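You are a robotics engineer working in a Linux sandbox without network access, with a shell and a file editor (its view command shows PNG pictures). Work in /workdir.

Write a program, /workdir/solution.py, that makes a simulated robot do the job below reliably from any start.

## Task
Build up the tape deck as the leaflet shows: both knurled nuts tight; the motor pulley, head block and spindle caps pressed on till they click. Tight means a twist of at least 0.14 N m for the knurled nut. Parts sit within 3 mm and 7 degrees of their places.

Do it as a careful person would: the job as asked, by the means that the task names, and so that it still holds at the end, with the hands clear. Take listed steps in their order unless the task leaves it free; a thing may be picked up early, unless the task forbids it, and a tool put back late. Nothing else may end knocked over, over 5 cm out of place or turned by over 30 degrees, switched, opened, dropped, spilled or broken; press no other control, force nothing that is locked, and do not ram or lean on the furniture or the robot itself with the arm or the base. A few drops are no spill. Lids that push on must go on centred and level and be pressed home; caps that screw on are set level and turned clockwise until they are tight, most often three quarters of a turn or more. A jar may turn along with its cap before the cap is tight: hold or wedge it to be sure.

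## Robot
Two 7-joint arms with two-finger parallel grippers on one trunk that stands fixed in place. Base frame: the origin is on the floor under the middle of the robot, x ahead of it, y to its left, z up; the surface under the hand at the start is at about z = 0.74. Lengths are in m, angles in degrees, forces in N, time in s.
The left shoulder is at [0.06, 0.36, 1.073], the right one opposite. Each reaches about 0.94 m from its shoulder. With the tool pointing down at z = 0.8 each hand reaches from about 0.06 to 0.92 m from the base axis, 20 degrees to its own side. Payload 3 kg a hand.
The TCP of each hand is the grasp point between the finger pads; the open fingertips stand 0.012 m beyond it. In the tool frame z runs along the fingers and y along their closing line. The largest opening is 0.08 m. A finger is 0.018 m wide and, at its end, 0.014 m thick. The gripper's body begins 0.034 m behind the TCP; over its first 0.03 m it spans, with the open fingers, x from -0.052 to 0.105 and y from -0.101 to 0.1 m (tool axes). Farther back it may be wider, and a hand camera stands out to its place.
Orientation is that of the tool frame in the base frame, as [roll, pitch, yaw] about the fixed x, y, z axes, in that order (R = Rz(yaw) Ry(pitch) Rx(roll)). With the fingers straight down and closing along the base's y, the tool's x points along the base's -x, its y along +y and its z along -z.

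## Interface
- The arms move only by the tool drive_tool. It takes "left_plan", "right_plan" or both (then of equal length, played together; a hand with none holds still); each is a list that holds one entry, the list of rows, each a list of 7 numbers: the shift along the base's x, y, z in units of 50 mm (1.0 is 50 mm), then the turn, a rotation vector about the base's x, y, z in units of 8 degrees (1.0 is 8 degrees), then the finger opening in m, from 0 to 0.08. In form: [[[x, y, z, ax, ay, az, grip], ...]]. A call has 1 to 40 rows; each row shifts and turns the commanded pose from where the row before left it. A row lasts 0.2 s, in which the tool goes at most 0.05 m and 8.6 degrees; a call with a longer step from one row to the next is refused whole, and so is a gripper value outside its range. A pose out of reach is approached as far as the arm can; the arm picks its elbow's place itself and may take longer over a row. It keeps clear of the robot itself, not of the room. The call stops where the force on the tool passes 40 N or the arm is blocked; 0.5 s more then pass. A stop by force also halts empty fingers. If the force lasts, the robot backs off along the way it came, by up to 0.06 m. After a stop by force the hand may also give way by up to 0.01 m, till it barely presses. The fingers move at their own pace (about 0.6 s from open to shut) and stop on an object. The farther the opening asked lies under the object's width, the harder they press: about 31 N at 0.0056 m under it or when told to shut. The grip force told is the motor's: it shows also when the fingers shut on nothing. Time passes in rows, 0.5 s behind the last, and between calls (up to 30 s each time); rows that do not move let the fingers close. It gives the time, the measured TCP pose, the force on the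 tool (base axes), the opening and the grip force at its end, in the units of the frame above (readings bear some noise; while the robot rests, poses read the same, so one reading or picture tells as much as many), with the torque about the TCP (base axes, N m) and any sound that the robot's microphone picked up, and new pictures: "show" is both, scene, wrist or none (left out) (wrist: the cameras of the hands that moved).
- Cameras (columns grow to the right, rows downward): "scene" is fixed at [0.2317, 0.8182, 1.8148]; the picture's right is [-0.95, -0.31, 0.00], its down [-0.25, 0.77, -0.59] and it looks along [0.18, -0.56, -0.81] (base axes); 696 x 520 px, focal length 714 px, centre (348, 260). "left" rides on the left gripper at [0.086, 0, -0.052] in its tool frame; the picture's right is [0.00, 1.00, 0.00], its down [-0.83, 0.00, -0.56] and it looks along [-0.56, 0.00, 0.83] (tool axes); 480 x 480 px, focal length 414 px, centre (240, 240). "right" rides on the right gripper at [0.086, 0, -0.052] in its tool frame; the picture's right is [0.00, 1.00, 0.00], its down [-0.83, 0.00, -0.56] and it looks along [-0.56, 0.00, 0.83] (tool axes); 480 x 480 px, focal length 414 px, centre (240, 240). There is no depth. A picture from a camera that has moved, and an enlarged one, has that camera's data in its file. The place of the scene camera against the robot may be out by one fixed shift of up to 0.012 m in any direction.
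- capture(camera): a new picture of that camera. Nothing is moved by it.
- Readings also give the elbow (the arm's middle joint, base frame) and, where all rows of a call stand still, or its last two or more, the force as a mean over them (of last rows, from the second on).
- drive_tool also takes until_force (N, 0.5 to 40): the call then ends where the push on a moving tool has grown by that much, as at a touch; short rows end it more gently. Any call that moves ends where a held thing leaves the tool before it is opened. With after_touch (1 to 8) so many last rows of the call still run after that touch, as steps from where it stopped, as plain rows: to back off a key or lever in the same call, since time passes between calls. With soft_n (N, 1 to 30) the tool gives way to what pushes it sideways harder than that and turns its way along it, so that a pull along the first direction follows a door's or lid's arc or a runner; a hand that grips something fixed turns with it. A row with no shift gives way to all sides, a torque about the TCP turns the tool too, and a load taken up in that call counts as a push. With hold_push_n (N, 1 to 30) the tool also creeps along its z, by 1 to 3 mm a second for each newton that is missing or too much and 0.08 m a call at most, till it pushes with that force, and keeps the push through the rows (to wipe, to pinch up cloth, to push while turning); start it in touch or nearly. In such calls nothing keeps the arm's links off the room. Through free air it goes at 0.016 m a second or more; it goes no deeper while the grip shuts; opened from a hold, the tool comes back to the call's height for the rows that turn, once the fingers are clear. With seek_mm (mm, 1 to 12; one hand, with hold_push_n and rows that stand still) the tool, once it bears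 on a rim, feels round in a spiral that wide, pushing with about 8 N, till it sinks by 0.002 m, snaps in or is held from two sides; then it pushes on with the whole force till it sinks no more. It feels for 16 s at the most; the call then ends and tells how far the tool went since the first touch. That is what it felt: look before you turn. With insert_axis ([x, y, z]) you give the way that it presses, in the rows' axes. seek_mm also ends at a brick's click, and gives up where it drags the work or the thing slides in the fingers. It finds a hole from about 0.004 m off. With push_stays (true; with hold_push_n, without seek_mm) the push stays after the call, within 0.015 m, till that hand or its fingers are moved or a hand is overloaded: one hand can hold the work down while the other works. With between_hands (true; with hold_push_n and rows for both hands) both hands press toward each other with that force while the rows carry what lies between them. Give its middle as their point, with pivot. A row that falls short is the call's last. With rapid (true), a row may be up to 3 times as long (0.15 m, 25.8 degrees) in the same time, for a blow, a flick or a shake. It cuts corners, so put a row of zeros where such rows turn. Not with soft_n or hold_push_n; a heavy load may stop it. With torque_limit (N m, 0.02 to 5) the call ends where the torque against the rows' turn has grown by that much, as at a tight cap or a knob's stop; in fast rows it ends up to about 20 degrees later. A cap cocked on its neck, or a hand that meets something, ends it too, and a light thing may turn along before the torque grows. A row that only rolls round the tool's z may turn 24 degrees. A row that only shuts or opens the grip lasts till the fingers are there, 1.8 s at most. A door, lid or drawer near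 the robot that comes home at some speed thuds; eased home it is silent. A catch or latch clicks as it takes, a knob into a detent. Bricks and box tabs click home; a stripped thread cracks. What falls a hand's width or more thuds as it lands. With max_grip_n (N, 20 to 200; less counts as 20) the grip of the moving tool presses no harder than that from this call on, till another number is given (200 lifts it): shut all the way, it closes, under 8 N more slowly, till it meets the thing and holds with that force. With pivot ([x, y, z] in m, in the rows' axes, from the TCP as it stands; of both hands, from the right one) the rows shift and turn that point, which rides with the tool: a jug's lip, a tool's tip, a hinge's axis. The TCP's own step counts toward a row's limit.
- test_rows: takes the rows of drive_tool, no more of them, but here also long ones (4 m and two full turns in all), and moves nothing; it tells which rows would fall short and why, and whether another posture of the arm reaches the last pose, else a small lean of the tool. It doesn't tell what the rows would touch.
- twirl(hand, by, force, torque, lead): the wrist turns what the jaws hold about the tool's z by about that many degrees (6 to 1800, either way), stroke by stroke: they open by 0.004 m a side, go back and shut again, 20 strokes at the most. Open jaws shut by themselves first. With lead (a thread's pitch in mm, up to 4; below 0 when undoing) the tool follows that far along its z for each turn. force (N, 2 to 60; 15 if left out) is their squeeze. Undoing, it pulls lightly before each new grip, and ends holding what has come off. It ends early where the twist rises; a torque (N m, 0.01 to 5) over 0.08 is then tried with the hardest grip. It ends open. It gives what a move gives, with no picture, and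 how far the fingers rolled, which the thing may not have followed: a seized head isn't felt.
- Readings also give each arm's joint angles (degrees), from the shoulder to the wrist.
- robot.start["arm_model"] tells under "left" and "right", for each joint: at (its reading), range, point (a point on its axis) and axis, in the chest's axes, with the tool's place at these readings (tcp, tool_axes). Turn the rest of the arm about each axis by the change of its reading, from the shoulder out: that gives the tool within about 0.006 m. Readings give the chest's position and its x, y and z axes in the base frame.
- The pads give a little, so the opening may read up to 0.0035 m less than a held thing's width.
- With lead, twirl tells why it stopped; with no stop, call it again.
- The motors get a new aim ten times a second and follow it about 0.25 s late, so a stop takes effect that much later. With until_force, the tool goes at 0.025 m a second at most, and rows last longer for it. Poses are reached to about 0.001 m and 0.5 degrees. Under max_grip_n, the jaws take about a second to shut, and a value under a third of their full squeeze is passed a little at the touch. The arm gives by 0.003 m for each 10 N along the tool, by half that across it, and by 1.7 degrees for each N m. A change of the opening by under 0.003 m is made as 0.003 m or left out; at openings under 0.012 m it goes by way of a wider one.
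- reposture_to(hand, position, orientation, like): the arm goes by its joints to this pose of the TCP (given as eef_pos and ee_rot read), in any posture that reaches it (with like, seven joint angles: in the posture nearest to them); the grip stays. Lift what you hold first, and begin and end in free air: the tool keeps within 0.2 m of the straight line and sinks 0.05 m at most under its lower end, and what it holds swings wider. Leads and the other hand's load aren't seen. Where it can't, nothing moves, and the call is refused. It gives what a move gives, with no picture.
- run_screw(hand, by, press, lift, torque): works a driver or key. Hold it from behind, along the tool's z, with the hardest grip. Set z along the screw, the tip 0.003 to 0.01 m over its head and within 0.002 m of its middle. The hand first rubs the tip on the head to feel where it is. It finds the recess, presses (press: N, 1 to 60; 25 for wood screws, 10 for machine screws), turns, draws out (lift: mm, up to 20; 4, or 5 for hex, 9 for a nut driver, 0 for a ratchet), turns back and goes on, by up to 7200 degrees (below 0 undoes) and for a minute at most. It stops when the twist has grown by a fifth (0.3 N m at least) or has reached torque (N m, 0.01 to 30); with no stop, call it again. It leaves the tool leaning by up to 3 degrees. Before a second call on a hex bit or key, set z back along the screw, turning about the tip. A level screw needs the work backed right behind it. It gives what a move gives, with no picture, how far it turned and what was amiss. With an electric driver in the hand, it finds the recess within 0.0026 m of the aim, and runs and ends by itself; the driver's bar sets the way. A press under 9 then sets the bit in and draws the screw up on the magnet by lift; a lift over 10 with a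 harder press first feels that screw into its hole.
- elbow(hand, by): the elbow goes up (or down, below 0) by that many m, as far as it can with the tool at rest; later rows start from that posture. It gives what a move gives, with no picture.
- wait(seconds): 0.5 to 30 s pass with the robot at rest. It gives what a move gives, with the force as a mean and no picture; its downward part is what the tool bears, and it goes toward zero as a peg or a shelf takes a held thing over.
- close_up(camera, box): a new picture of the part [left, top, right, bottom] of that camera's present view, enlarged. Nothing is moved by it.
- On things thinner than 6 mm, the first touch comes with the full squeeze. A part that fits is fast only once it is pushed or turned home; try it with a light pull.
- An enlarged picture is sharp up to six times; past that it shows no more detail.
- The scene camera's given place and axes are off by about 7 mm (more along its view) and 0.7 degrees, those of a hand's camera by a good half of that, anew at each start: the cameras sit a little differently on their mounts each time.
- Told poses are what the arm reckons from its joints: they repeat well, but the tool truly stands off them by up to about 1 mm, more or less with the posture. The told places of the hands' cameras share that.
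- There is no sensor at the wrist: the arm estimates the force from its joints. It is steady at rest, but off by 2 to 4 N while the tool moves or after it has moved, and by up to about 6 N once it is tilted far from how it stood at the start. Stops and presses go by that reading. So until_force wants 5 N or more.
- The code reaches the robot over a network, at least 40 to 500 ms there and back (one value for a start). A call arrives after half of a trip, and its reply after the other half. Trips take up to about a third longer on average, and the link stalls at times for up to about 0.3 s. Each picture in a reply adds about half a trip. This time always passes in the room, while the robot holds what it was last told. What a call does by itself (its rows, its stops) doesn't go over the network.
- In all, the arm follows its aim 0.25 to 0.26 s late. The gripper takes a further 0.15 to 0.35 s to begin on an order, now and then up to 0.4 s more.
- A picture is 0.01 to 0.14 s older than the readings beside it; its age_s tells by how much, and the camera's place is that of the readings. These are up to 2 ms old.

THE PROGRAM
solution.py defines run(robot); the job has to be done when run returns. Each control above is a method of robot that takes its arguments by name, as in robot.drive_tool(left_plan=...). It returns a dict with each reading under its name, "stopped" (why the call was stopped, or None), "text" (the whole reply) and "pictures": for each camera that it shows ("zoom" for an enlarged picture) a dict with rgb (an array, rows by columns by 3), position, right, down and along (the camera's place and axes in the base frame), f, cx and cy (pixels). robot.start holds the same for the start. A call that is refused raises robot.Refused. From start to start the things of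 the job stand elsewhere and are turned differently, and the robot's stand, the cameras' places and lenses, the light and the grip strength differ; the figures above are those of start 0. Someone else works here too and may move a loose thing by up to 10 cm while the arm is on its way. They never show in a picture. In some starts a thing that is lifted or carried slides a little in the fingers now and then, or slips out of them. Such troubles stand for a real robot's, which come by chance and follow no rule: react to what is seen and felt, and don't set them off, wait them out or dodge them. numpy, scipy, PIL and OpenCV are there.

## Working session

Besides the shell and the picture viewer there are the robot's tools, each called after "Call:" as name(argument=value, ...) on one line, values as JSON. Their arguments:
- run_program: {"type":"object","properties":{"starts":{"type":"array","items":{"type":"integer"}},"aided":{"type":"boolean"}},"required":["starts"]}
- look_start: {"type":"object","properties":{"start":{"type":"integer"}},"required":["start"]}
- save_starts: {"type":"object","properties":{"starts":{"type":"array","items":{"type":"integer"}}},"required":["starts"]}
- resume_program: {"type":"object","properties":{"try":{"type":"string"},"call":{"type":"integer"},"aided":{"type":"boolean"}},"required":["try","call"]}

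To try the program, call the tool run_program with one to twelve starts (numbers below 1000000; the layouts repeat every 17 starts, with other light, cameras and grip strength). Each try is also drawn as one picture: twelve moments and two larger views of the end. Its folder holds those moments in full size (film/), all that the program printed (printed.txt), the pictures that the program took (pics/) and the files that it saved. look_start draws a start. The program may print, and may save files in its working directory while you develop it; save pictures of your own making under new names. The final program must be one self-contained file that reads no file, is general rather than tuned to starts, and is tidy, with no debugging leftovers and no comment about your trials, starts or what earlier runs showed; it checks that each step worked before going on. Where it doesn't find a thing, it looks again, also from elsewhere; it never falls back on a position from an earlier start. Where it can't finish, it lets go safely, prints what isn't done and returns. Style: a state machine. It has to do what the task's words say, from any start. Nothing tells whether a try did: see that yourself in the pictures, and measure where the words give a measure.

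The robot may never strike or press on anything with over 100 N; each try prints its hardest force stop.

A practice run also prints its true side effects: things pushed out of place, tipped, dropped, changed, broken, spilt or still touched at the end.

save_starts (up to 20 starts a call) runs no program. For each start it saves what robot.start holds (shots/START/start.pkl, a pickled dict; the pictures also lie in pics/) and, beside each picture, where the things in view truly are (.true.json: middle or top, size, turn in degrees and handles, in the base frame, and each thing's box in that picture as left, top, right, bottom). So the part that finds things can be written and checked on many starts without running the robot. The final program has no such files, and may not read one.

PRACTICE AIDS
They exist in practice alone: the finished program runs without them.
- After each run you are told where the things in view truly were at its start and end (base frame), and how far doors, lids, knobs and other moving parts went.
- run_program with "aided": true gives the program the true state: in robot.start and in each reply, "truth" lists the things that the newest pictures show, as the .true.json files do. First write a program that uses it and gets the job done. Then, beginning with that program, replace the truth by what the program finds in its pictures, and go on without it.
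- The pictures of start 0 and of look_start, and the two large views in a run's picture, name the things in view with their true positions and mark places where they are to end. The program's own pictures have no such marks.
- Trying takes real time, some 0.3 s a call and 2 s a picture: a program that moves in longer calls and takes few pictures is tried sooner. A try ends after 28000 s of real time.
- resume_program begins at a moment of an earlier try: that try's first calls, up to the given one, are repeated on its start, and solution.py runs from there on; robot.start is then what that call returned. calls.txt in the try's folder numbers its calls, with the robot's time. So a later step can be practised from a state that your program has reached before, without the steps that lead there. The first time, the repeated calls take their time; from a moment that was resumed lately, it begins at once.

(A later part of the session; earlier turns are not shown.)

```bash
cd /workdir && cat src/j_job.py
```

```text
# ---------------------------------------------------------------- the job

PATIENCE = 14           # setbacks for one seat
HOVER = 40 * MM
SLID = np.r_[np.array([0.4, 1, 3]) * MM, np.array([1, 0.1, 1]) * DEG]     # how a held part may have moved
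SWUNG = np.r_[np.array([3, 1, 3]) * MM, np.array([1, 10, 1]) * DEG]
IN_PLACE = 2.4 * MM     # how far above its seat a part may end
SURVEY_HEIGHT = TABLE + 0.43
SURVEY_LANES = {"left": (0.38, 0.14), "right": (-0.33, -0.10)}
SURVEY_SWINGS = np.array([0, 60, -60]) * DEG


class State(Enum):
    SURVEY = auto()
    CHOOSE = auto()
    INSPECT = auto()
    PICK = auto()
    SET_DOWN = auto()
    FIT = auto()
    PRESS = auto()
    RELEASE = auto()
    CHECK = auto()
    PUSH = auto()
    TIGHTEN = auto()
    REVIEW = auto()
    RECOVER = auto()
    LEAVE = auto()
    END = auto()


def camera_at(place, yaw, lean):
    """The tool pose that brings the camera to a place."""
    rotation = tool_rotation(yaw, lean)
    return frame(rotation, place - rotation @ CAMERA[:3, 3])


def survey_poses(hand, swing):
    outer, inner = SURVEY_LANES[hand]
    return [camera_at(np.array([x, y, SURVEY_HEIGHT]), swing, lean * DEG)
            for x, y, lean in ((0.4, outer, 34), (0.56, outer, 17), (0.56, inner, 17), (0.4, inner, 34))]


class Job:
    """The state machine. Each state is the method of its name, which returns the next state."""

    def __init__(self, robot):
        self.robot, self.bench = robot, Bench()
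        self.arms = [Arm(robot, hand) for hand in HANDS]
        self.todo = list(SEATS)
        self.stale, self.calibrated, self.reviewed = True, False, False
        self.searches = 0       # surveys since a part was last found
        self.begin_seat()

    def begin_seat(self):
        self.part = None        # the loose part that is meant for the seat
        self.grasp = None       # how the fingers hold it
        self.placing = None     # the hold that brings it onto the seat, once it is on its way down
        self.target = None      # the seat's pose, as the hand over it sees it
        self.proud = 0.0        # how far above the seat the part was last seen
        self.fastened = False
        self.failed, self.setbacks, self.moves, self.tries = [], 0, 0, 0
        for arm in self.arms:
            arm.dead_ends.clear()

    @property
    def seat(self):
        return self.todo[0]

    def run(self, state=State.SURVEY):
        while state is not State.END:
            note("%s t=%.0f" % (state.name, max(arm.reply["time"] for arm in self.arms)), self.todo and self.seat.kind.name, self.arm.hand, np.array(self.arm.read("joint angles"), int))  #D
            checkpoint(self, state)  #D
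            try:
                state = getattr(self, state.name.lower())()
            except (Setback, self.robot.Refused) as trouble:
                print(f"{state.name.lower()}: {trouble}")
                note("TROUBLE", trouble)  #D
                self.setbacks += 1
                self.stale |= isinstance(trouble, Surprise)
                state = State.RECOVER if self.setbacks <= PATIENCE else State.LEAVE

    # Helpers

    def use(self, arm):
        """Gets the other arm out of the way of this one."""
        for other in self.arms:
            if other is not arm:
                other.park(self.bench.space())
        self.arm = arm
        return arm

    def planner(self):
        return Planner(self.bench, self.arms, self.part, self.seat, self.failed)

    def views_from(self, arm, tools):
        """Sharp views from those of the poses that the arm gets to."""
        self.use(arm)
        arm.grip, space, views = OPEN, self.bench.space(), []
        for tool in tools:
            if np.isfinite(arm.joints.strain(tool, space)) and arm.try_travel(tool, space):
                views.append(arm.look_sharply())
        return views

    def around_deck(self, arm, distance):
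        """Tool poses from which the camera sees the whole deck from several sides."""
        middle = apply(self.bench.deck, DECK_TOP * MM * Z)
        rotations = [tool_rotation(arm.heading(middle) + swing * DEG) for swing in (-65, 0, 65)]
        return [frame(rotation, middle - rotation @ apply(CAMERA, distance * Z)) for rotation in rotations]

    def carry(self, goal, space):
        self.arm.travel(goal, space, apply(self.grasp.held, self.part.kind.points[::3]))

    def weigh_up(self):
        """Measures how the part sits in the fingers, in which it may have slid or swung."""
        kind, held = self.part.kind, self.grasp.held
        view = self.arm.look_at(apply(self.arm.aim @ held, kind.middle), kind.radius + 12 * MM)
        slid, swung = (locate(kind, held, [view.taken_from(frame())], (), freedom) for freedom in (SLID, SWUNG))
        seen = swung if swung.support > slid.support + 0.04 else slid
        note("  held", seen.support, seen.colour, twist_between(held, seen.pose)[:3] * 1e3, twist_between(held, seen.pose)[3:] / DEG, "at", seen.pose[:3, 3] * 1e3, "slid", slid.support, "swung", swung.support, twist_between(held, swung.pose)[[0, 2]] * 1e3, twist_between(held, swung.pose)[4] / DEG)  #D
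        show("held", view.taken_from(frame()), kind.shape, seen.pose)  #D
        if seen.sure:
            self.grasp = replace(self.grasp, held=seen.pose)

    def sight_seat(self, blockers=()):
        """Finds the deck and with it the seat anew, free of the errors of the arm's posture."""
        view = self.arm.look()
        deck = self.bench.deck_in(view, blockers)
        self.target = deck @ frame(None, self.seat.place)
        return deck

    def let_go(self, opening, rise):
        self.arm.set_fingers(opening)
        self.grasp = None
        self.arm.lift(self.arm.aim[2, 3] + rise)

    # States

    def survey(self):
        """Looks over the whole bench with both hands, each time from another side."""
        swing = SURVEY_SWINGS[self.searches % len(SURVEY_SWINGS)]
        self.searches += 1
        views = [view for arm in self.arms for view in self.views_from(arm, survey_poses(arm.hand, swing))]
        self.bench.find_deck(views)
        for arm in self.arms[::-1][:1 if self.calibrated else 2]:
            views += self.views_from(arm, self.around_deck(arm, 0.36))
        self.bench.calibrate(views, [] if self.calibrated else [arm.mount for arm in self.arms])
        self.calibrated = True
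        self.bench.take_stock(views, [seat.kind for seat in self.todo])
        note("  stock", [(p.kind.name, p.middle, int(p.tilt / DEG), int(p.worth * 1e3), p.spare) for p in self.bench.loose])  #D
        self.stale = False
        return State.CHOOSE

    def choose(self):
        if not self.todo:
            return State.REVIEW
        place = self.bench.seat_pose(self.seat)[:3, 3]
        self.part = min((part for part in self.bench.loose if part.kind is self.seat.kind),
                        key=lambda part: (part.spare, part.spare or np.linalg.norm(part.middle - place)),
                        default=None)
        if self.part is None:
            raise Surprise(f"no {self.seat.kind.name} is in sight")
        return State.INSPECT

    def inspect(self):
        """Looks at the part from close by, from more sides till it is plain how it lies."""
        part, planner = self.part, self.planner()
        arm = self.use(min(self.arms, key=lambda arm: arm.distance(part.middle)))
        arm.grip, views, seen = OPEN, [], None
        for tool in planner.lookouts(arm, part.middle, 4):
            if arm.try_travel(tool, self.bench.space()):
                views.append(arm.look_at(part.middle, part.kind.radius + 30 * MM))
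            if len(views) > 1:
                seen, plain = self.bench.look_closer(part, views)
                if plain:
                    break
        if seen is None or seen.kind is not part.kind:
            self.bench.blanks.append(part)
            raise Surprise(f"the {part.kind.name} is not where it was seen")
        part.pose, part.spare, self.searches = self.bench.steadied(seen, views), False, 0
        return State.PICK

    def pick(self):
        part, planner = self.part, self.planner()
        grasp = planner.pick()
        note("  grasp", grasp.arm.hand, "lean", np.arcsin(grasp.tool[2, 0]) / DEG, "yaw", split_rotation(grasp.tool[:3, :3])[1] / DEG, "w", grasp.width, grasp.opening, "held", grasp.held[:3, 3] * 1e3, "v", grasp.value)  #D
        arm = self.use(grasp.arm)
        arm.grip = grasp.opening
        self.failed.append(grasp.tool)
        arm.travel(shifted(grasp.tool, HOVER * Z), self.bench.space())
        view = arm.look_at(part.middle, part.kind.radius + 15 * MM)
        blockers = self.bench.blockers(without=part)
        seen = locate(part.kind, part.pose, [view], blockers, level_freedom(2, 0.5, 2))
        note("  hover", seen.support, seen.colour, (seen.middle - part.middle) * 1e3)  #D
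        show("hover", view, part.kind.shape, seen.pose)  #D
        if not seen.sure:
            raise Setback(f"the {part.kind.name} has moved")
        if self.bench.is_on(seen, self.seat):
            self.placing = grasp
            return State.CHECK
        tool = seen.pose @ invert(part.pose) @ grasp.tool
        arm.go(shifted(tool, HOVER * Z))
        if arm.feel_down(tool[2, 3], 4 * MM) > 2.5 * MM:
            raise Setback(f"the fingers met something beside the {part.kind.name}")
        views = [view, arm.look_at(seen.middle, part.kind.radius + 10 * MM)]
        closer = locate(part.kind, seen.pose, views, blockers, level_freedom(2, 2, 2))
        note("  bottom", closer.support, closer.colour, (closer.middle - seen.middle) * 1e3)  #D
        show("bottom", views[1], part.kind.shape, closer.pose)  #D
        missed = (apply(invert(arm.aim), closer.middle) - apply(grasp.held, part.kind.middle)) * (1, 0, 1)
        arm.grasp(grasp.width, grasp.play)
        self.grasp = replace(grasp, held=shifted(grasp.held, missed))
        arm.lift(arm.aim[2, 3] + HOVER)
        self.failed.pop()
        return State.FIT

    def set_down(self):
        """Puts the part down where and how it can be taken better."""
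        planner, arm = self.planner(), self.arm
        hold = planner.rest(self.grasp) or replace(self.grasp, tool=shifted(self.grasp.tool, MM * Z))
        note("  rest", "lean", np.arcsin(hold.tool[2, 0]) / DEG, "yaw", split_rotation(hold.tool[:3, :3])[1] / DEG, hold.tool[:3, 3], "tilt", tilt_of(hold.tool @ hold.held) / DEG)  #D
        self.failed.append(hold.tool)
        self.carry(shifted(hold.tool, 20 * MM * Z), planner.space)
        arm.settle(shifted(hold.tool, 20 * MM * Z), 1.5 * MM)
        if arm.feel_down(hold.tool[2, 3] - 0.5 * MM) > 7 * MM:
            raise Surprise("something lies where the part was to be set down")
        self.failed.pop()
        self.part.pose = arm.aim @ self.grasp.held
        self.let_go(hold.opening, HOVER)
        self.moves += 1
        if self.moves > 4:
            raise Setback(f"the {self.part.kind.name} is hard to stand up")
        return State.SURVEY if self.stale else State.INSPECT

    def fit(self):
        """Brings the part over its seat and lowers it onto its pins, feeling for them if it catches."""
        planner, arm, seat = self.planner(), self.arm, self.seat
        hold = planner.fit(self.grasp)
        if hold is None:
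            return State.SET_DOWN
        self.failed.append(hold.tool)
        self.carry(shifted(hold.tool, (seat.rise + 30 * MM) * Z), planner.space)
        self.weigh_up()
        if angle_between(self.grasp.held[:3, 2], -Z) > ASKEW:
            return State.SET_DOWN
        self.sight_seat([(seat.kind.shape, arm.aim @ self.grasp.held)])
        seated = self.target @ invert(self.bench.seat_pose(seat)) @ hold.tool @ hold.held
        arm.settle(shifted(seated @ invert(self.grasp.held), (seat.rise + 3 * MM) * Z), 0.65 * MM)
        self.placing, arm.clicked = hold, False
        for attempt in range(4):
            home = (seated @ invert(self.grasp.held))[2, 3]
            proud = arm.feel_down(home - 1.5 * MM) - 1.5 * MM
            note("  proud", proud * 1e3, "xy", (arm.measured - seated @ invert(self.grasp.held))[:2, 3] * 1e3)  #D
            if proud < seat.rest + IN_PLACE:
                self.failed.pop()
                return State.PRESS if seat.clicks else State.RELEASE
            if attempt % 2:
                self.weigh_up()
            else:
                arm.drive([arm.aim] * 2, hold_push_n=6, seek_mm=3)
        raise Setback(f"the {seat.kind.name} does not go onto its seat")

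    def press(self):
        self.fastened = self.arm.press()
        return State.RELEASE

    def release(self):
        self.let_go(self.placing.opening, HOVER + 10 * MM)
        return State.CHECK

    def check(self):
        """Sees whether the part is on its seat, and how far down."""
        arm, seat = self.arm, self.seat
        expected = self.bench.seat_pose(seat) @ frame(None, (0, 0, 0 if self.fastened else seat.rest))
        deck = self.sight_seat([(seat.kind.shape, expected)])
        expected = deck @ invert(self.bench.deck) @ expected
        view = arm.look_at(apply(expected, seat.kind.middle), seat.kind.radius + 12 * MM)
        seen = locate(seat.kind, expected, [view], [(self.bench.assembly, deck)],
                      np.r_[0.3 * MM, 0.3 * MM, 3 * MM, 2 * DEG, 2 * DEG, 1 * DEG])
        self.proud = seen.pose[2, 3] - self.target[2, 3]
        note("  check", seen.support, seen.colour, twist_between(self.target, seen.pose)[:3] * 1e3, tilt_of(seen.pose) / DEG)  #D
        show("check", view, seat.kind.shape, seen.pose)  #D
        if not seen.sure:
            self.placing, self.fastened = None, False
            raise Surprise(f"the {seat.kind.name} is not on its seat")
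        if seat.screws and not (self.fastened and self.proud < IN_PLACE):
            return State.TIGHTEN
        if seat.clicks and not self.fastened or self.proud > IN_PLACE:
            return State.PUSH
        if self.part in self.bench.loose:
            self.bench.loose.remove(self.part)
        self.todo.pop(0)
        self.bench.build_up([seat for seat in SEATS if seat not in self.todo])
        self.begin_seat()
        return State.SURVEY if self.stale and self.todo else State.CHOOSE

    def over_seat(self, height):
        """The upright tool pose, turned as the hand is now, with the TCP so far above the part's top."""
        yaw = split_rotation(self.arm.aim[:3, :3])[1]
        return frame(tool_rotation(yaw), self.target[:3, 3] + (self.proud + self.seat.kind.height + height) * Z)

    def push(self):
        """Presses a part that is not yet home with the shut fingertips."""
        self.tries += 1
        if self.tries > 3:
            return State.LEAVE
        arm, tool = self.arm, self.over_seat(12 * MM)
        arm.set_fingers(0.0)
        arm.settle(shifted(tool, 5 * MM * Z), MM)
        arm.feel_down(tool[2, 3] - 4 * MM, MM)
        arm.clicked = False
        self.fastened = arm.press() or self.fastened or self.tries > 1
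        arm.lift(tool[2, 3] + HOVER)
        arm.set_fingers(self.placing.opening)
        return State.CHECK

    def tighten(self):
        """Runs the nut down, with a turn to spare, and wrings it tight."""
        self.tries += 1
        if self.tries > 4:
            return State.LEAVE
        arm, tool, opening = self.arm, self.over_seat(1.5 * MM), 2 * NUT.radius + 12 * MM
        arm.set_fingers(opening)
        arm.settle(shifted(tool, 14 * MM * Z), 0.65 * MM)
        if arm.feel_down(tool[2, 3]) > 2.5 * MM:
            raise Setback("the fingers do not get round the nut")
        arm.grip = opening
        arm.twirl(360 * (self.proud / NUT_PITCH + 2))
        arm.wring(2 * NUT.radius)
        self.fastened = True
        self.let_go(opening, HOVER)
        return State.CHECK

    def review(self):
        """Looks over the finished deck; what is not on its seat is to be done again."""
        views = self.views_from(self.arm, self.around_deck(self.arm, 0.3))
        self.todo = self.bench.empty_seats(views)
        if not self.todo or self.reviewed:
            return State.LEAVE
        self.reviewed = True
        self.bench.build_up([seat for seat in SEATS if seat not in self.todo])
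        return State.SURVEY

    def recover(self):
        """Gets the hand clear and goes on from what is known."""
        arm = self.arm
        if not arm.loaded:
            self.grasp = None
            arm.set_fingers(min(max(arm.grip, arm.opening + 6 * MM), OPEN))
        if self.placing is not None and not arm.loaded:
            arm.lift(self.placing.tool[2, 3] + HOVER + 10 * MM)
            return State.CHECK
        self.placing = None
        arm.lift(TRAVEL_HEIGHTS[0])
        if arm.loaded:
            return State.SET_DOWN if self.stale or self.setbacks % 3 == 0 else State.FIT
        return State.SURVEY if self.stale or self.part is None else State.INSPECT

    def leave(self):
        """Lets go of whatever is held, takes the hands away and tells what is not done."""
        steps = [self.set_down] * self.arm.loaded + [
            partial(arm.park, self.bench.space()) for arm in self.arms]
        for step in steps:
            try:
                step()
            except (Setback, self.robot.Refused) as trouble:
                print(f"leave: {trouble}")
        print("Not done: " + ", ".join(seat.kind.name for seat in self.todo) if self.todo
              else "The tape deck is built up.")
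        return State.END


def run(robot):
    Job(robot).run()
```

```bash
cd /workdir && cat src/g_arm.py
```

```text
# ---------------------------------------------------------------- the arms

DOWN = np.diag([-1.0, 1.0, -1.0])
OPEN = 0.08
TRAVEL_PACE, NEAR_PACE, TOUCH_PACE = 40 * MM, 15 * MM, 1.8 * MM    # for each row
TOUCH_FORCE = 7
NUT_TWIST = 0.2         # N m, with a margin over what is asked
NUT_SQUEEZE = 30        # N; the nut slips in the fingers at about 0.009 N m for each N
TRAVEL_HEIGHTS = TABLE + np.array([0.13, 0.17, 0.22, 0.29, 0.37])


class Setback(Exception):
    """A step did not work out as planned."""


class Surprise(Setback):
    """Something is not where it was thought to be."""


class NoWay(Setback):
    """The arm cannot get to a pose."""


def tool_rotation(yaw, lean=0.0):
    """Fingers down, turned by yaw; a positive lean lifts the camera."""
    return turn(yaw * Z) @ turn(lean * Y) @ DOWN


def split_rotation(rotation):
    """A tool rotation as a level rotation vector that tips it, and its yaw before that."""
    tip = turn_between(-Z, rotation[:, 2])
    return turn_vector(tip), yaw_of(tip.T @ rotation @ DOWN)


def raised(pose, height):
    return shifted(pose, max(height - pose[2, 3], 0) * Z)


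def leg(start, end, pace, extra_turns=0):
    """Poses, one a row, on the straight way from start to end, easing in and out."""
    (tip0, yaw0), (tip1, yaw1) = split_rotation(start[:3, :3]), split_rotation(end[:3, :3])
    swing = wrap(yaw1 - yaw0) + 2 * np.pi * extra_turns
    shift = end[:3, 3] - start[:3, 3]
    angle = np.hypot(swing, np.linalg.norm(tip1 - tip0))
    count = int(np.ceil(max(np.linalg.norm(shift) / pace, angle / (7 * DEG)) - 1e-6))
    steps = np.ones(count) if count < 3 else np.r_[0.5, np.ones(count - 1), 0.5]
    return [frame(turn(tip0 + s * (tip1 - tip0)) @ tool_rotation(yaw0 + s * swing),
                  start[:3, 3] + s * shift) for s in np.cumsum(steps) / max(steps.sum(), 1)]


class Kinematics:
    """An arm's joints, from the model that the robot gives."""

    def __init__(self, model, chest):
        self.zero = np.radians(model["at"])
        self.low, self.high = np.radians(model["range"]).T + np.outer((1, -1), (6, 5, 6, 1, 6, 6, 8)) * DEG
        self.low[3] = 34 * DEG      # the arm is nearly stretched
        self.axes, self.points = unit(model["axis"]), np.array(model["point"]) + chest
        self.skews = np.array([np.cross(np.eye(3), axis) for axis in self.axes])
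        self.tool = frame(Rotation.from_matrix(np.array(model["tool_axes"]).T).as_matrix(),
                          np.array(model["tcp"]) + chest)
        self.shoulder = self.points[0]
        self._postures = {}

    def forward(self, angles):
        """The tool's pose, and the axis and a point of every joint."""
        change = (angles - self.zero)[:, None, None]
        turns = np.eye(3) + np.sin(change) * self.skews + (1 - np.cos(change)) * self.skews @ self.skews
        rotation, place = np.eye(3), np.zeros(3)
        axes, points = np.zeros((7, 3)), np.zeros((7, 3))
        for i in range(7):
            axes[i], points[i] = rotation @ self.axes[i], rotation @ self.points[i] + place
            rotation = rotation @ turns[i]
            place = points[i] - rotation @ self.points[i]
        return frame(rotation, place) @ self.tool, axes, points

    def solve(self, goal, angles, rounds=25):
        """Joint angles near the given ones for this pose, within their ranges, or None."""
        for attempt in range(rounds):
            pose, axes, points = self.forward(angles)
            miss = np.r_[goal[:3, 3] - pose[:3, 3],
                         0.2 * cv2.Rodrigues(goal[:3, :3] @ pose[:3, :3].T)[0].ravel()]
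            if attempt and np.linalg.norm(miss) < 1.5 * MM:
                return angles if ((angles > self.low) & (angles < self.high)).all() else None
            jacobian = np.r_[np.cross(axes, pose[:3, 3] - points).T, 0.2 * axes.T]
            inverse = jacobian.T @ np.linalg.inv(jacobian @ jacobian.T + 2e-4 * np.eye(6))
            rest = np.zeros(7)
            rest[2] = -0.2 * angles[2] * (attempt < rounds // 3)
            step = inverse @ (miss - jacobian @ rest) + rest
            angles = angles + step * min(1, 0.5 / max(np.abs(step).max(), 1e-9))
        return None

    def posture(self, goal):
        """Joint angles for about this pose with the elbow up, or None."""
        key = (*np.rint(goal[:3, 3] / (8 * MM)), *np.rint(goal[:3, :3].ravel() * 20))
        if key not in self._postures:
            offset, home = goal[:3, 3] - self.shoulder, self.tool[:3, 3] - self.shoulder
            swing = wrap(np.arctan2(offset[1], offset[0]) - np.arctan2(home[1], home[0]))
            roll = split_rotation(goal[:3, :3])[1] - split_rotation(self.tool[:3, :3])[1] - swing
            middle = (self.low[6] + self.high[6]) / 2
            angles = self.zero.copy()
            angles[0] += swing * self.axes[0, 2]
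            angles[6] = middle + wrap(angles[6] + roll * self.axes[6, 2] - middle)
            near_enough = np.linalg.norm(offset - 0.1 * goal[:3, 2]) < 0.86
            self._postures[key] = self.solve(goal, angles) if near_enough else None
        return self._postures[key]

    def follow(self, poses, angles):
        """Joint angles along these poses, or None where the arm would fall short."""
        trail = []
        for pose in poses:
            angles = self.solve(pose, angles, rounds=9)
            if angles is None:
                return None
            trail.append(angles)
        return trail

    def clear(self, angles, space):
        """Whether the wrist and the forearm keep off the things and off the other arm's foot."""
        points = self.forward(angles)[2]
        middles = np.array([points[6], points[5], 0.75 * points[5] + 0.25 * points[3]])
        to_foot = np.linalg.norm(middles[:, :2] - self.shoulder[:2] * (1, -1), axis=1)
        return space.gap(middles - 55 * MM * Z).min() > 55 * MM and to_foot.min() > 0.22

    def strain(self, tool, space):
        """0 where the arm gets down to this pose easily, 1 and more near its limits, else infinite."""
        postures = [self.posture(pose) for pose in (tool, raised(tool, TRAVEL_HEIGHTS[0] + 0.03))]
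        if any(angles is None for angles in postures) or not self.clear(postures[0], space):
            return np.inf
        spare = np.minimum(postures - self.low, self.high - postures).min(0)
        return float((np.maximum(1 - spare / (25 * DEG), 0) ** 2).sum())


class Arm:
    """One arm with its hand camera. aim is the pose that it was last told to hold."""

    def __init__(self, robot, hand):
        self.robot, self.hand, self.reply = robot, hand, robot.start
        self.joints = Kinematics(robot.start["arm_model"][hand], np.array(robot.start["chest position"]))
        self.side = 1 if hand == "left" else -1
        self.mount = Mount()
        self.lens = View(robot.start["pictures"][hand], self.mount, OPEN)
        self.bias = np.zeros(3)     # what the readings miss of the tool's place, in about this posture
        self.aim, self.grip = self.measured, OPEN
        self.loaded = self.clicked = False
        self.dead_ends = []     # poses to which no way was found

    def read(self, name):
        return self.reply[f"{self.hand}_{name}"]

    @property
    def measured(self):
        return frame(Rotation.from_euler("xyz", self.read("ee_rot"), degrees=True).as_matrix(),
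                     self.read("eef_pos") + self.bias)

    @property
    def angles(self):
        return np.radians(self.read("joint angles"))

    @property
    def opening(self):
        return self.read("grip_width")

    def distance(self, place):
        return np.linalg.norm((place - self.joints.shoulder)[:2])

    def heading(self, place):
        x, y, _ = place - self.joints.shoulder
        return np.arctan2(y, x)

    # Moving

    def plan(self, poses):
        twists = (twist_between(start, end) for start, end in zip([self.aim, *poses], poses))
        return {f"{self.hand}_plan": [[[*map(float, np.r_[twist[:3] / 0.05, twist[3:] / (8 * DEG)]),
                                        float(self.grip)] for twist in twists]]}

    def take_in(self, reply):
        self.reply = reply
        self.clicked |= any(word in str(reply.get("heard")) for word in ("snap", "click"))
        if reply["stopped"] or reply.get("heard"): note("  reply", self.hand, str(reply["stopped"])[:150], reply.get("heard"), self.measured[:3, 3] * 1e3, self.opening)  #D
        if self.loaded and (self.opening < 2.5 * MM or "left the tool" in str(reply["stopped"])):
            self.loaded, self.aim = False, self.measured
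            raise Surprise("the part has slipped out of the fingers")
        return reply["stopped"]

    def drive(self, poses, **options):
        """Plays one row for each pose. Tells why the robot stopped early, if it did."""
        for first in range(0, len(poses), 40):
            rows = poses[first:first + 40]
            stopped = self.take_in(self.robot.drive_tool(**self.plan(rows), **options))
            self.aim = self.measured if stopped or "hold_push_n" in options else rows[-1]
            if stopped:
                return stopped
        return None

    def move(self, poses):
        stopped = self.drive(poses)
        miss = twist_between(self.aim, self.measured)
        if stopped or np.linalg.norm(miss[:3]) > 8 * MM or np.linalg.norm(miss[3:]) > 4 * DEG:
            self.aim = self.measured
            raise Surprise(f"the {self.hand} arm did not get through: {stopped or 'out of reach'}")

    def go(self, goal, pace=NEAR_PACE):
        self.move(leg(self.aim, goal, pace))

    def lift(self, height):
        """Straight up, the first bit slowly."""
        free = shifted(self.aim, np.clip(height - self.aim[2, 3], 0, 20 * MM) * Z)
        self.move(leg(self.aim, free, 6 * MM) + leg(free, raised(free, height), 30 * MM))

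    def feel_down(self, height, pace=TOUCH_PACE):
        """Straight down to that height or to a touch. Tells how far above the height it ended."""
        start = self.aim
        if self.drive(leg(start, shifted(start, (height - start[2, 3]) * Z), pace), until_force=TOUCH_FORCE):
            self.aim = shifted(start, (self.measured[2, 3] - start[2, 3]) * Z)
        return self.measured[2, 3] - height

    def settle(self, goal, tolerance):
        """To a near pose, correcting what the arm misses it by."""
        for _ in range(3):
            self.go(goal)
            self.look()
            miss = twist_between(self.aim, goal)
            note("  settle", miss[:3] * 1e3, miss[3:] / DEG)  #D
            if np.linalg.norm(miss[:2]) < tolerance and np.linalg.norm(miss[3:]) < tolerance / MM * DEG:
                return

    def set_fingers(self, opening):
        self.grip, self.loaded = opening, False
        self.drive([self.aim])

    def grasp(self, width, play=0.0, squeeze=200):
        self.grip = 0.0
        self.drive([self.aim], max_grip_n=squeeze)
        note("  grasped", self.opening, self.read("grasp_force"))  #D
        if not -3 * MM - play < self.opening - width < 1.5 * MM:
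            self.set_fingers(min(max(self.opening, width) + 8 * MM, OPEN))
            raise Setback("the fingers did not shut on the part as meant")
        self.loaded = True

    def press(self):
        """Pushes along the fingers, ever harder, till it clicks, and eases off. Tells whether it clicked."""
        for force in (16, 23, 30):
            if not self.clicked:
                self.drive([self.aim] * 6, hold_push_n=force)
                note("  press", force, self.read("ft_force"), self.measured[2, 3])  #D
        if not self.clicked:
            self.drive([shifted(self.aim, -2 * MM * Z)] * 3)
        self.drive([self.aim] * 4, hold_push_n=2)
        note("  eased", self.read("ft_force"), self.measured[2, 3])  #D
        return self.clicked

    def twirl(self, angle):
        """Runs the nut between the fingers down by that many degrees, or till its twist rises."""
        while angle > 6:
            reply = self.robot.twirl(hand=self.hand, by=min(angle, 1800), force=NUT_SQUEEZE, torque=NUT_TWIST,
                                     lead=NUT_PITCH / MM)
            stopped, self.aim = self.take_in(reply), self.measured
            note("  twirl", angle, reply.get("fingers rolled"), reply.get("strokes"), self.aim[:3, 3] * 1e3)  #D
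            if stopped and "twist" not in stopped:
                raise Setback(f"the nut does not turn: {stopped}")
            angle = 0 if stopped else angle - max(abs(reply["fingers rolled"]), 90)

    def wring(self, width):
        """Turns the nut on till it slips in the fingers, whose squeeze thus sets the twist."""
        self.go(nudged(self.aim, np.r_[0, 0, 0, 25 * DEG * Z]))
        self.grasp(width, squeeze=NUT_SQUEEZE)
        self.loaded = False
        self.drive([nudged(self.aim, np.r_[0, 0, 0, -angle * DEG * Z]) for angle in range(2, 51, 2)],
                   torque_limit=2.5 * NUT_TWIST)
        note("  wrung", self.read("grasp_force"), self.read("ft_torque"))  #D

    def keeps_off(self, tools, space, load):
        """Whether the hand and its load pass over the things in all these poses."""
        lowered = [shifted(tool, -14 * MM * Z) for tool in tools]
        tips = np.vstack([finger_points(self.opening)[::4], load])
        return min(space.body_room(lowered).min(), space.room(lowered, tips, 0).min()) > 8 * MM

    def ways_to(self, goal, space, load):
        """Ways to a pose that keep off the things, the low and short ones first: up and across, then down."""
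        near = np.linalg.norm((goal - self.aim)[:2, 3]) < 40 * MM
        halfway = (self.heading(self.aim[:3, 3]) + self.heading(goal[:3, 3])) / 2
        for detour, height in product((False, True), [0] * int(near) + list(TRAVEL_HEIGHTS)):
            start, end = raised(self.aim, height), raised(goal, height)
            via = frame(tool_rotation(halfway), self.joints.shoulder + 0.5 * turn(halfway * Z) @ X)
            via[2, 3] = max(start[2, 3], end[2, 3])
            for turns in product((0, 1, -1), repeat=1 + detour):
                corners = [start, via, end] if detour else [start, end]
                across = [pose for a, b, extra in zip(corners, corners[1:], turns)
                          for pose in leg(a, b, TRAVEL_PACE, extra)]
                if self.keeps_off([start, *across], space, load):
                    yield leg(self.aim, start, 25 * MM) + across, leg(end, goal, 25 * MM)

    def travel(self, goal, space, load=np.zeros((0, 3))):
        """Moves to a pose above the things. load holds points of what is carried, in the tool frame."""
        for foreseen in (True, False):
            for over, down in islice(self.ways_to(goal, space, load), None if foreseen else 8):
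                trail = self.joints.follow(over + down, self.angles)
                if foreseen if trail is None else not all(self.joints.clear(a, space) for a in trail[::2]):
                    continue
                if self.can_play(over + down):
                    self.move(over)
                    self.straighten(space, load)
                    return self.move(down)
        self.dead_ends.append(goal)
        raise NoWay(f"the {self.hand} arm finds no way")

    def straighten(self, space, load):
        """Brings the elbow back up, from where it has wandered to the side and the arm is less true."""
        upright = self.joints.posture(self.aim)
        if upright is None or np.abs(upright - self.angles)[:5].max() < 20 * DEG:
            return
        swept = [self.joints.forward(angles)[0] for angles in np.linspace(self.angles, upright, 20)]
        note("  straighten", np.rint(self.angles / DEG), np.rint(upright / DEG), "sweep", np.ptp([s[:3, 3] for s in swept], axis=0) * 1e3, self.keeps_off(swept, space, load))  #D
        if self.aim[2, 3] > TRAVEL_HEIGHTS[0] - MM and self.keeps_off(swept, space, load):
            with suppress(self.robot.Refused):
                t0 = self.reply["time"]  #D
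                stopped = self.take_in(self.robot.reposture_to(
                    hand=self.hand, position=list(self.read("eef_pos")), orientation=list(self.read("ee_rot")),
                    like=np.degrees(upright).tolist()))
                note("  straightened", self.reply["time"] - t0, np.rint(self.angles / DEG), twist_between(self.aim, self.measured) * 1e3)  #D
                self.aim = self.measured
                if stopped:
                    raise Surprise(f"the {self.hand} arm did not get through: {stopped}")

    def try_travel(self, goal, space):
        try:
            self.travel(goal, space)
        except NoWay:
            return False
        return True

    def park(self, space):
        home = frame(DOWN, (0.38, self.side * 0.58, TABLE + 0.4))
        if np.linalg.norm(home[:3, 3] - self.aim[:3, 3]) > 30 * MM:
            self.travel(home, space)

    def can_play(self, way):
        rows = way[::-1][::len(way) // 40 + 1][::-1]
        try:
            return not rows or not self.robot.test_rows(**self.plan(rows)).get(f"{self.hand} hand would fall short")
        except self.robot.Refused:
            return False

    # Looking

    def view(self, picture):
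        """The camera's pose tells the tool's more truly than the readings do."""
        view = View(picture, self.mount, self.opening)
        self.aim, self.bias = view.tool, view.tool[:3, 3] - self.read("eef_pos")
        return view

    def close_up(self, box):
        return self.robot.close_up(camera=self.hand, box=[int(v) for v in box])["pictures"]["zoom"]

    def look(self):
        return self.view(self.robot.capture(camera=self.hand)["pictures"][self.hand])

    def look_at(self, place, radius):
        """An enlarged picture of what is within that radius of a place."""
        pixel, depth = self.lens.taken_from(self.aim).project(place)
        size = self.lens.rgb.shape[0]
        half = int(np.clip(radius * self.lens.f / depth, size / 12, size / 2))
        middle = np.clip(np.rint(pixel), half, size - half)
        return self.view(self.close_up((*(middle - half), *(middle + half))))

    def look_sharply(self):
        """The whole view at twice the sharpness, put together from four enlarged pictures."""
        whole = self.robot.capture(camera=self.hand)["pictures"][self.hand]
        size = whole["rgb"].shape[0]
        half, rgb = size // 2, np.zeros((2 * size, 2 * size, 3), np.uint8)
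        for left, top in product((0, half), repeat=2):
            tile = cv2.resize(self.close_up((left, top, left + half, top + half))["rgb"], (size, size))
            rgb[2 * top:2 * top + size, 2 * left:2 * left + size] = match_tones(
                tile, whole["rgb"][top:top + half, left:left + half])
        return self.view({**whole, "rgb": rgb, **{key: 2 * whole[key] for key in ("f", "cx", "cy")}})


def match_tones(tile, reference):
    """The tile with the exposure of the reference picture."""
    ours, theirs = (cv2.resize(image, (60, 60), interpolation=cv2.INTER_AREA).astype(float)
                    for image in (tile, reference))
    usable = (np.maximum(ours, theirs) < 235) & (ours > 20)
    gain = np.median(theirs[usable] / ours[usable]) if usable.sum() > 50 else 1.0
    return np.clip(tile * gain, 0, 255).astype(np.uint8)
```

```bash
cd /workdir && cat src/h_bench.py src/f_space.py
```

```text
# ---------------------------------------------------------------- what is on the bench

BENCH_AREA = np.array([[0.2, -0.58], [0.95, 0.65]])
LIKELY = 0.06       # the least worth of a sighting that is more than chance
PLATE_SEARCH = (0.01, 0.01, 0.01, 0.2, 0.2, 0.1), (10, 7, 5, 3, 2, 1)       # freedom and reaches


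def best_fit(shape, poses, views, reaches, freedom, least, **options):
    """The best supported of the fits that start at these poses, if it is supported enough."""
    fits = [refine(shape, pose, views, np.array(reaches) * MM, freedom, **options) for pose in poses]
    return max((fit for fit in fits if fit.support >= least), key=lambda fit: fit.evidence, default=None)


def level_freedom(across, upward, yaw):
    return np.array([across * MM, across * MM, upward * MM, 1e-4, 1e-4, yaw * DEG])


class Bench:
    """The deck as far as it is built up, the fixtures and the loose things."""

    def __init__(self):
        self.deck, self.assembly, self.filled = None, DECK, []
        self.leaflet, self.boards, self.plate_home = None, [], None
        self.loose = []
        self.blanks = []        # sightings that a closer look did not bear out

    @property
    def table(self):
        return TABLE if self.deck is None else self.deck[2, 3]

    def seat_pose(self, seat):
        return self.deck @ frame(None, seat.place)

    def build_up(self, seats):
        self.assembly, self.filled = DECK, list(seats)
        for seat in self.filled:
            self.assembly = self.assembly.joined(seat.kind.shape, seat.place)

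    def blockers(self, without=None):
        """The large things that hide others."""
        return [(self.assembly, self.deck), *([(LEAFLET, self.leaflet)] if self.leaflet is not None else []),
                *((part.kind.shape, part.pose) for part in self.loose
                  if part.kind is PLATE and part is not without)]

    def things(self, without=None):
        if not self.boards:
            return [(UNSEEN, frame(None, TABLE * Z))]
        clutter = [(CLUTTER, pose @ frame(np.diag([1, np.sign(pose[1, 3] - self.deck[1, 3]), 1])))
                   for _, pose in self.boards if without is None or self.remoteness(without.middle) < 0.1]
        return [*self.blockers(without), *self.boards, *clutter, *(
            (part.kind.shape, part.pose) for part in self.loose
            if part.kind is not PLATE and part is not without and not part.spare)]

    def space(self, without=None, near=None):
        """The room over the whole bench or, more finely, near a place."""
        grid = (Grid(BENCH_AREA[0] - 0.15, BENCH_AREA[1] + 0.15, 3 * MM) if near is None
                else Grid(near[:2] - 0.2, near[:2] + 0.2, MM))
        return Space(self.things(without), self.table, grid)

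    def remoteness(self, place):
        """How far a place is from the deck or the nearest board."""
        return min(np.linalg.norm(np.maximum(np.abs(apply(invert(pose), place)[:2]) - (0.155, 0.085), 0))
                   for pose in (self.deck, *(pose for _, pose in self.boards)))

    def grounds(self, spot, radius):
        """The heights of the surfaces that a part may lie on near a spot, the nearest first."""
        tops = [(self.deck, (127, 85), DECK_TOP), *((pose, (155, 85), BOARD_TOP) for _, pose in self.boards)]
        if any(seat.kind is PLATE for seat in self.filled):
            tops.insert(0, (self.deck @ frame(None, (0, -47 * MM, 0)), (98, 22), DECK_TOP + 27))
        heights = [next((top for pose, half, top in tops if (np.abs(
            apply(invert(pose), np.r_[spot[:2], 0] + radius * way)[:2]) < np.array(half) * MM).all()), 0)
            for way in (0 * X, X, Y, -X, -Y)]
        return [self.table + height * MM for height in dict.fromkeys(heights)]

    def find_deck(self, views):
        poses = [shifted(pose, -DECK_TOP * MM * Z) for pose in find_rectangles(
            views, BENCH_AREA, self.table + DECK_TOP * MM, (125.6, 84.2), 4)] + [self.deck] * (self.deck is not None)
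        fit = best_fit(self.assembly, poses, views, (10, 7, 4, 2, 1), level_freedom(10, 2, 2), 0.35, slack=4 * MM)
        if fit is None:
            raise Setback("the deck is not in sight")
        self.deck = frame(fit.pose[:3, :3], (*fit.pose[:2, 3], self.table))

    def calibrate(self, views, mounts):
        """Fits the deck to all views at once, and with it how these cameras sit."""
        fit = best_fit(self.assembly, [self.deck], views, (10, 7, 5, 3, 2, 1.5, 1, 1, 0.7),
                       level_freedom(10, 0.4, 2), 0.45, slack=0.7 * MM, mounts=mounts)
        if fit is None:
            raise Setback("the pictures of the deck do not agree")
        note("calibrated", fit.support, fit.pose[:3, 3], [twist_between(frame(), m.error) * 1e3 for m in mounts])  #D
        self.deck = fit.pose

    def deck_in(self, view, blockers):
        """The deck's pose as one view has it."""
        fit = best_fit(self.assembly, [self.deck], [view], (4, 3, 2, 1.5, 1, 0.7), level_freedom(2, 0.6, 0.4),
                       0.4, blockers=blockers, slack=0.05 * MM)
        if fit is None:
            raise Surprise("the deck is not where it was")
        note("  deck", fit.support, fit.length, twist_between(self.deck, fit.pose)[[0, 1, 2, 5]] * 1e3)  #D
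        show("deck", view, self.assembly, fit.pose)  #D
        return fit.pose

    def empty_seats(self, views):
        """The seats in sight on which no view has their part."""
        empty = []
        for seat in SEATS:
            others = Bench()
            others.build_up(other for other in SEATS if other is not seat)
            pose, blockers = self.seat_pose(seat), [(others.assembly, self.deck)]
            sightings = [locate(seat.kind, pose, [view], blockers, level_freedom(1.5, 0.5, 1)) for view in views]
            note("  review", seat.kind.name, [(seen.support, seen.colour, seen.length) for seen in sightings])  #D
            sightings = [seen for seen in sightings if seen.length > 20 * MM]
            if sightings and not any(seen.support > 0.4 and seen.colour > 0.3 for seen in sightings):
                empty.append(seat)
        return empty

    def find_leaflet(self, views):
        """Its foot is a long edge behind the deck that ends on both sides."""
        strokes = [(-0.21 * Y, 0.21 * Y, 1), (0.22 * Y, 0.28 * Y, -1.5), (-0.28 * Y, -0.22 * Y, -1.5)]
        x, y = self.deck[:2, 3]
        feet = find_figures(views, np.array([[x + 0.05, y - 0.25], [1.05, y + 0.25]]), self.table, strokes,
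                            np.arange(-30, 30) * DEG, 4)
        fit = best_fit(LEAFLET, [foot @ LEAFLET_LEAN for foot in feet], views, (12, 6, 3, 2, 1.5),
                       (0.01, 0.02, 0.0005, 0.02, 0.02, 0.03), 0.5, blockers=self.blockers()[:1])
        if fit is not None:
            self.leaflet = fit.pose

    def plate_guesses(self, views):
        """Groups of poses for the plate: level on its bars, then leaning anyhow along something blue."""
        tops = find_rectangles(views, BENCH_AREA, self.table + (BOARD_TOP + 12 + PLATE_TOP) * MM, (98, 22), 14)
        yield [shifted(top, -PLATE_TOP * MM * Z) for top in tops]
        for points in coloured_lumps(views, Grid(*BENCH_AREA, 5 * MM), self.table + np.arange(-30, 130, 8) * MM,
                                     "blue", self.blockers(), 3):
            along = np.linalg.eigh(np.cov(points.T))[1][:, 2]
            across = unit(np.cross(Z, along))
            pose = frame(np.c_[along, across, np.cross(along, across)], points.mean(0))
            yield [pose @ frame(turn(yaw * Z) @ turn(roll * DEG * X))
                   for yaw in (0, np.pi) for roll in range(-80, 81, 20)]

    def find_plate(self, views):
        blockers, plates = self.blockers(), []
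        for poses in self.plate_guesses(views):
            for pose in poses:
                near = views_of(pose[:3, 3], views, (), 5)
                if near and colour_share(PLATE.shape, [pose] * len(near), near, blockers) > 0.45:
                    plates.append(examine(PLATE, pose, near, blockers, *PLATE_SEARCH))
            if any(plate.sure and plate.support > 0.65 for plate in plates):
                break
        self.loose += sorted((plate for plate in plates if plate.sure), key=lambda plate: -plate.worth)[:1]

    def find_boards(self, views):
        """The board that the plate came on has the bars."""
        poses = [shifted(pose, -BOARD_TOP * MM * Z) for pose in find_rectangles(
            views, BENCH_AREA, self.table + BOARD_TOP * MM, (155, 85), 10) if pose[0, 0] > 0.7]
        found = []
        while len(found) < 2:
            fit = best_fit(PLAIN_BOARD, poses, views, (5, 3, 2, 1, 1), level_freedom(10, 0.5, 2), 0.42,
                           blockers=self.blockers())
            if fit is None:
                raise Setback("the boards are not in sight")
            found.append(fit.pose)
            poses = [pose for pose in poses if np.linalg.norm(pose[:2, 3] - fit.pose[:2, 3]) > 0.17]
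        found.sort(key=lambda pose: -np.linalg.norm((pose - self.plate_home)[:3, 3]))
        self.boards = list(zip(BOARDS, found))

    def is_on(self, part, seat):
        """Whether a part is on the pins of its seat."""
        x, y, z = apply(invert(self.seat_pose(seat)), part.middle) - part.kind.middle
        return np.hypot(x, y) < 3 * MM and z < seat.rise - 2 * MM and part.is_like(
            Sighting(seat.kind, self.seat_pose(seat)))

    def is_loose(self, sighting):
        return not any(sighting.overlaps(Sighting(seat.kind, self.seat_pose(seat))) for seat in self.filled)

    def identify(self, kinds, views, spot, radius):
        """Sightings of the loose thing at a spot, the best first."""
        blockers = self.blockers()
        first = recognise(kinds, views, spot, radius, self.grounds(spot, 0)[0], blockers, (6, 2))
        again = [sighting for best in first[:1] if best.worth > LIKELY / 2
                 for ground in self.grounds(best.middle, 12 * MM)
                 for sighting in recognise([best.kind], views, best.middle, 8 * MM, ground, blockers, (5, 5))]
        return sorted(filter(self.is_loose, first + again), key=lambda sighting: -sighting.worth)

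    def look_closer(self, part, views):
        """What close views show near a part, if anything, and whether that is beyond doubt."""
        blockers = self.blockers(without=part)
        if part.kind is PLATE:
            sightings = [examine(PLATE, part.pose @ frame(turn(yaw * Z)), views, blockers, *PLATE_SEARCH)
                         for yaw in (0, np.pi)]
        else:
            sightings = [examine(part.kind, part.pose, views, blockers, ROUGH_FREEDOM),
                         *self.identify(SMALL_KINDS, views, part.middle, 18 * MM),
                         *(sighting for ground in self.grounds(part.middle, 12 * MM) for sighting in recognise(
                             [part.kind], views, part.middle, 18 * MM, ground, blockers, (12, 12)))]
        sightings = sorted(filter(self.is_loose, sightings), key=lambda sighting: -sighting.worth)
        note("  closer", len(views), [(s.support, s.colour) for s in sightings[:1]], [(s.kind.name[:6], int(s.tilt / DEG), int(s.worth * 1e3)) for s in sightings if s is sightings[0] or not s.is_like(sightings[0])][:4])  #D
        own = next((sighting for sighting in sightings if sighting.kind is part.kind and sighting.sure), None)
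        sightings = [sighting for sighting in sightings if own is None or sighting.overlaps(own)]
        if not sightings or not sightings[0].sure:
            return None, False
        best = sightings[0]
        return best, all(other.is_like(best) or other.worth < 0.9 * best.worth for other in sightings)

    def steadied(self, part, views):
        """The part's pose, fitted finely: stood square if it nearly does, and on what bears it."""
        kind, blockers = part.kind, self.blockers(without=part)
        blockers = [(shape, pose) for shape, pose in blockers if shape is not kind.shape]
        freedom = np.r_[np.full(3, 2 * MM), np.full(3, 8 * DEG)]
        pose = examine(kind, part.pose, views, blockers, freedom, (1.5, 1, 0.7, 0.5)).pose
        note("  fine", apply(pose, kind.middle) * 1e3, pose[:3, 2], "low", (apply(pose, kind.points)[:, 2].min() - self.table) * 1e3)  #D
        middle, rotation = apply(pose, kind.middle), pose[:3, :3]
        for axis in (rotation.T[2:] if kind.round else rotation.T):
            if abs(axis[2]) > np.cos(5 * DEG):
                rotation, freedom[3:5] = turn_between(axis, np.sign(axis[2]) * Z) @ rotation, 1e-4
        pose = frame(rotation, middle - rotation @ kind.middle)
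        gaps = np.array(self.grounds(middle, kind.radius)) - apply(pose, kind.points)[:, 2].min()
        if np.abs(gaps).min() < 2.5 * MM:
            pose, freedom[2] = shifted(pose, gaps[np.abs(gaps).argmin()] * Z), 0.05 * MM
        pose = examine(kind, pose, views, blockers, freedom, (1.5, 1, 0.7, 0.5)).pose
        for view in views: show("inspect", view, kind.shape, pose)  #D
        return pose

    def find_parts(self, views, wanted, thorough):
        """Looks for these kinds, one entry a part, wherever edges meet; if thorough, on the deck too."""
        kinds = [kind for kind in SMALL_KINDS if kind in wanted]
        middles = np.array([pose[:2, 3] for _, pose in self.boards])
        grid = Grid(middles.min(0) - (0.26, 0.32), middles.max(0) + (0.32, 0.22), 1.5 * MM)
        spots = busy_spots(views, grid, self.table + 15 * MM, self.blockers(), 45)
        if thorough:
            spots += [spot for top in (DECK_TOP, DECK_TOP + 27) for spot in busy_spots(
                views, Grid(self.deck[:2, 3] - 0.16, self.deck[:2, 3] + 0.16, 1.5 * MM),
                self.table + (top + 8) * MM, self.blockers(), 12)
                if abs(self.grounds(spot, 0)[0] - self.table - top * MM) < MM]
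        found = []
        for spot in spots:
            if not any(part.covers(spot) and part.worth > 2 * LIKELY for part in found):
                found += self.identify(kinds, views, spot, 20 * MM)[:None if thorough else 1]
        for part in sorted(found, key=self.credit, reverse=True):
            if part.worth > LIKELY / 2 and not any(part.overlaps(other) for other in self.loose):
                part.spare = (part.worth < LIKELY
                              or sum(other.kind is part.kind for other in self.loose) >= wanted.count(part.kind))
                self.loose.append(part)

    def credit(self, part):
        """A sighting's worth, less for a far one and for one that came to nothing before."""
        blanks = sum(blank.kind is part.kind and blank.covers(part.middle) for blank in self.blanks)
        return part.worth / (1 + self.remoteness(part.middle) / 0.12) / (1 + blanks)

    def take_stock(self, views, wanted):
        self.loose, again = [], bool(self.boards)
        self.find_leaflet(views)
        if PLATE in wanted:
            self.find_plate(views)
        if self.plate_home is None:
            if not self.loose:
                raise Setback("the head plate is not in sight")
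            self.plate_home = self.loose[0].pose
        self.find_boards(views)
        self.find_parts(views, wanted, thorough=again)
# ---------------------------------------------------------------- room for the hand

TIP_ROOM, BODY_ROOM = 1.3 * MM, 4 * MM


def face_points(low, high, step):
    """Points all over the faces of a box, given in mm."""
    axes = [np.linspace(a, b, int(np.ceil((b - a) / step)) + 1) for a, b in zip(low, high)]
    points = np.stack(np.meshgrid(*axes), -1).reshape(-1, 3)
    return points[((points == low) | (points == high)).any(1)] * MM


@lru_cache(64)
def finger_points(opening):
    """Points on both fingers, which taper toward their tips, in the tool frame."""
    points = face_points((-9, 0, -33), (9, 14.5, 12), 3)
    points[:, 0] *= np.interp(points[:, 2], (-20 * MM, 0), (1.2, 1))
    points[:, 1] *= np.interp(points[:, 2], (-20 * MM, 12 * MM), (1.83, 1))
    return np.vstack([apply(pose, points) for pose in finger_poses(frame(), opening)])


BODY_POINTS = np.vstack([
    face_points((-21, -102, -100), (21, 102, -34), 9), face_points((-52, -16, -84), (-30, 16, -49), 9),
    face_points((66, -16, -78), (106, 16, -39), 9),
    [(45 * MM * np.cos(angle), 45 * MM * np.sin(angle), z * MM)
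     for angle in spread(0, 2 * np.pi, 0.2) for z in (-107, -120, -135, -150)]])


class Space:
    """Level by level, how far the nearest thing is. All things are taken to reach down to the table,
    so a pose that is free can be reached from straight above."""

    def __init__(self, things, table, grid):
        self.grid = grid
        self.heights = np.full(grid.size, table, np.float32)
        hulls = [apply(pose, corners) for shape, pose in things for corners in shape.hulls]
        for corners in sorted(hulls, key=lambda corners: corners[:, 2].max()):
            cells = np.rint(16 * (corners[:, :2] - grid.low) / grid.cell).astype(np.int32)[:, ::-1]
            top = table + np.rint((corners[:, 2].max() - table) / MM) * MM
            cv2.fillConvexPoly(self.heights, cv2.convexHull(cells.copy()), max(top, table), shift=4)
        self.levels = np.unique(self.heights)
        self.gaps = np.full((len(self.levels) + 1, *grid.size), 255, np.uint8)
        for gaps, level in zip(self.gaps, self.levels):
            cells = cv2.distanceTransform((self.heights < level).astype(np.uint8), cv2.DIST_L2, 5)
            gaps[:] = np.minimum(4 * cells, 255)

    def cells(self, points):
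        cells = self.grid.index(points).clip(0, np.array(self.grid.size) - 1)
        return cells[..., 0], cells[..., 1]

    def height(self, points):
        return self.heights[self.cells(points)]

    def gap(self, points):
        """The level distance from each point to the nearest thing that reaches its height."""
        return self.gaps[np.searchsorted(self.levels, points[..., 2]), *self.cells(points)] * (self.grid.cell / 4)

    def room(self, tools, points, below):
        """For each tool pose, the least gap around its points, which also keep that far above things."""
        tools = np.asarray(tools)
        return np.concatenate([
            self.gap(points @ some[:, :3, :3].transpose(0, 2, 1) + some[:, None, :3, 3] - below * Z).min(1)
            for some in np.array_split(tools, len(tools) // 200 + 1)])

    def body_room(self, tools):
        return self.room(tools, BODY_POINTS, BODY_ROOM) - BODY_ROOM

    def finger_room(self, tools, opening):
        return self.room(tools, finger_points(opening), TIP_ROOM)

    def best_openings(self, tools, width, gaps):
        """For each tool pose about a part: the best opening, and how far the hand may then stray."""
        tools = np.asarray(tools)
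        leeway = np.minimum(self.body_room(tools), self.finger_room(tools, width) * 2)
        free = leeway > 0
        choices = np.zeros((len(gaps), len(tools)))
        for choice, gap in zip(choices, gaps if free.any() else ()):
            choice[free] = np.minimum(self.finger_room(tools[free], width + 2 * gap), gap)
        return width + 2 * np.array(gaps)[choices.argmax(0)], np.minimum(leeway, choices.max(0))
```

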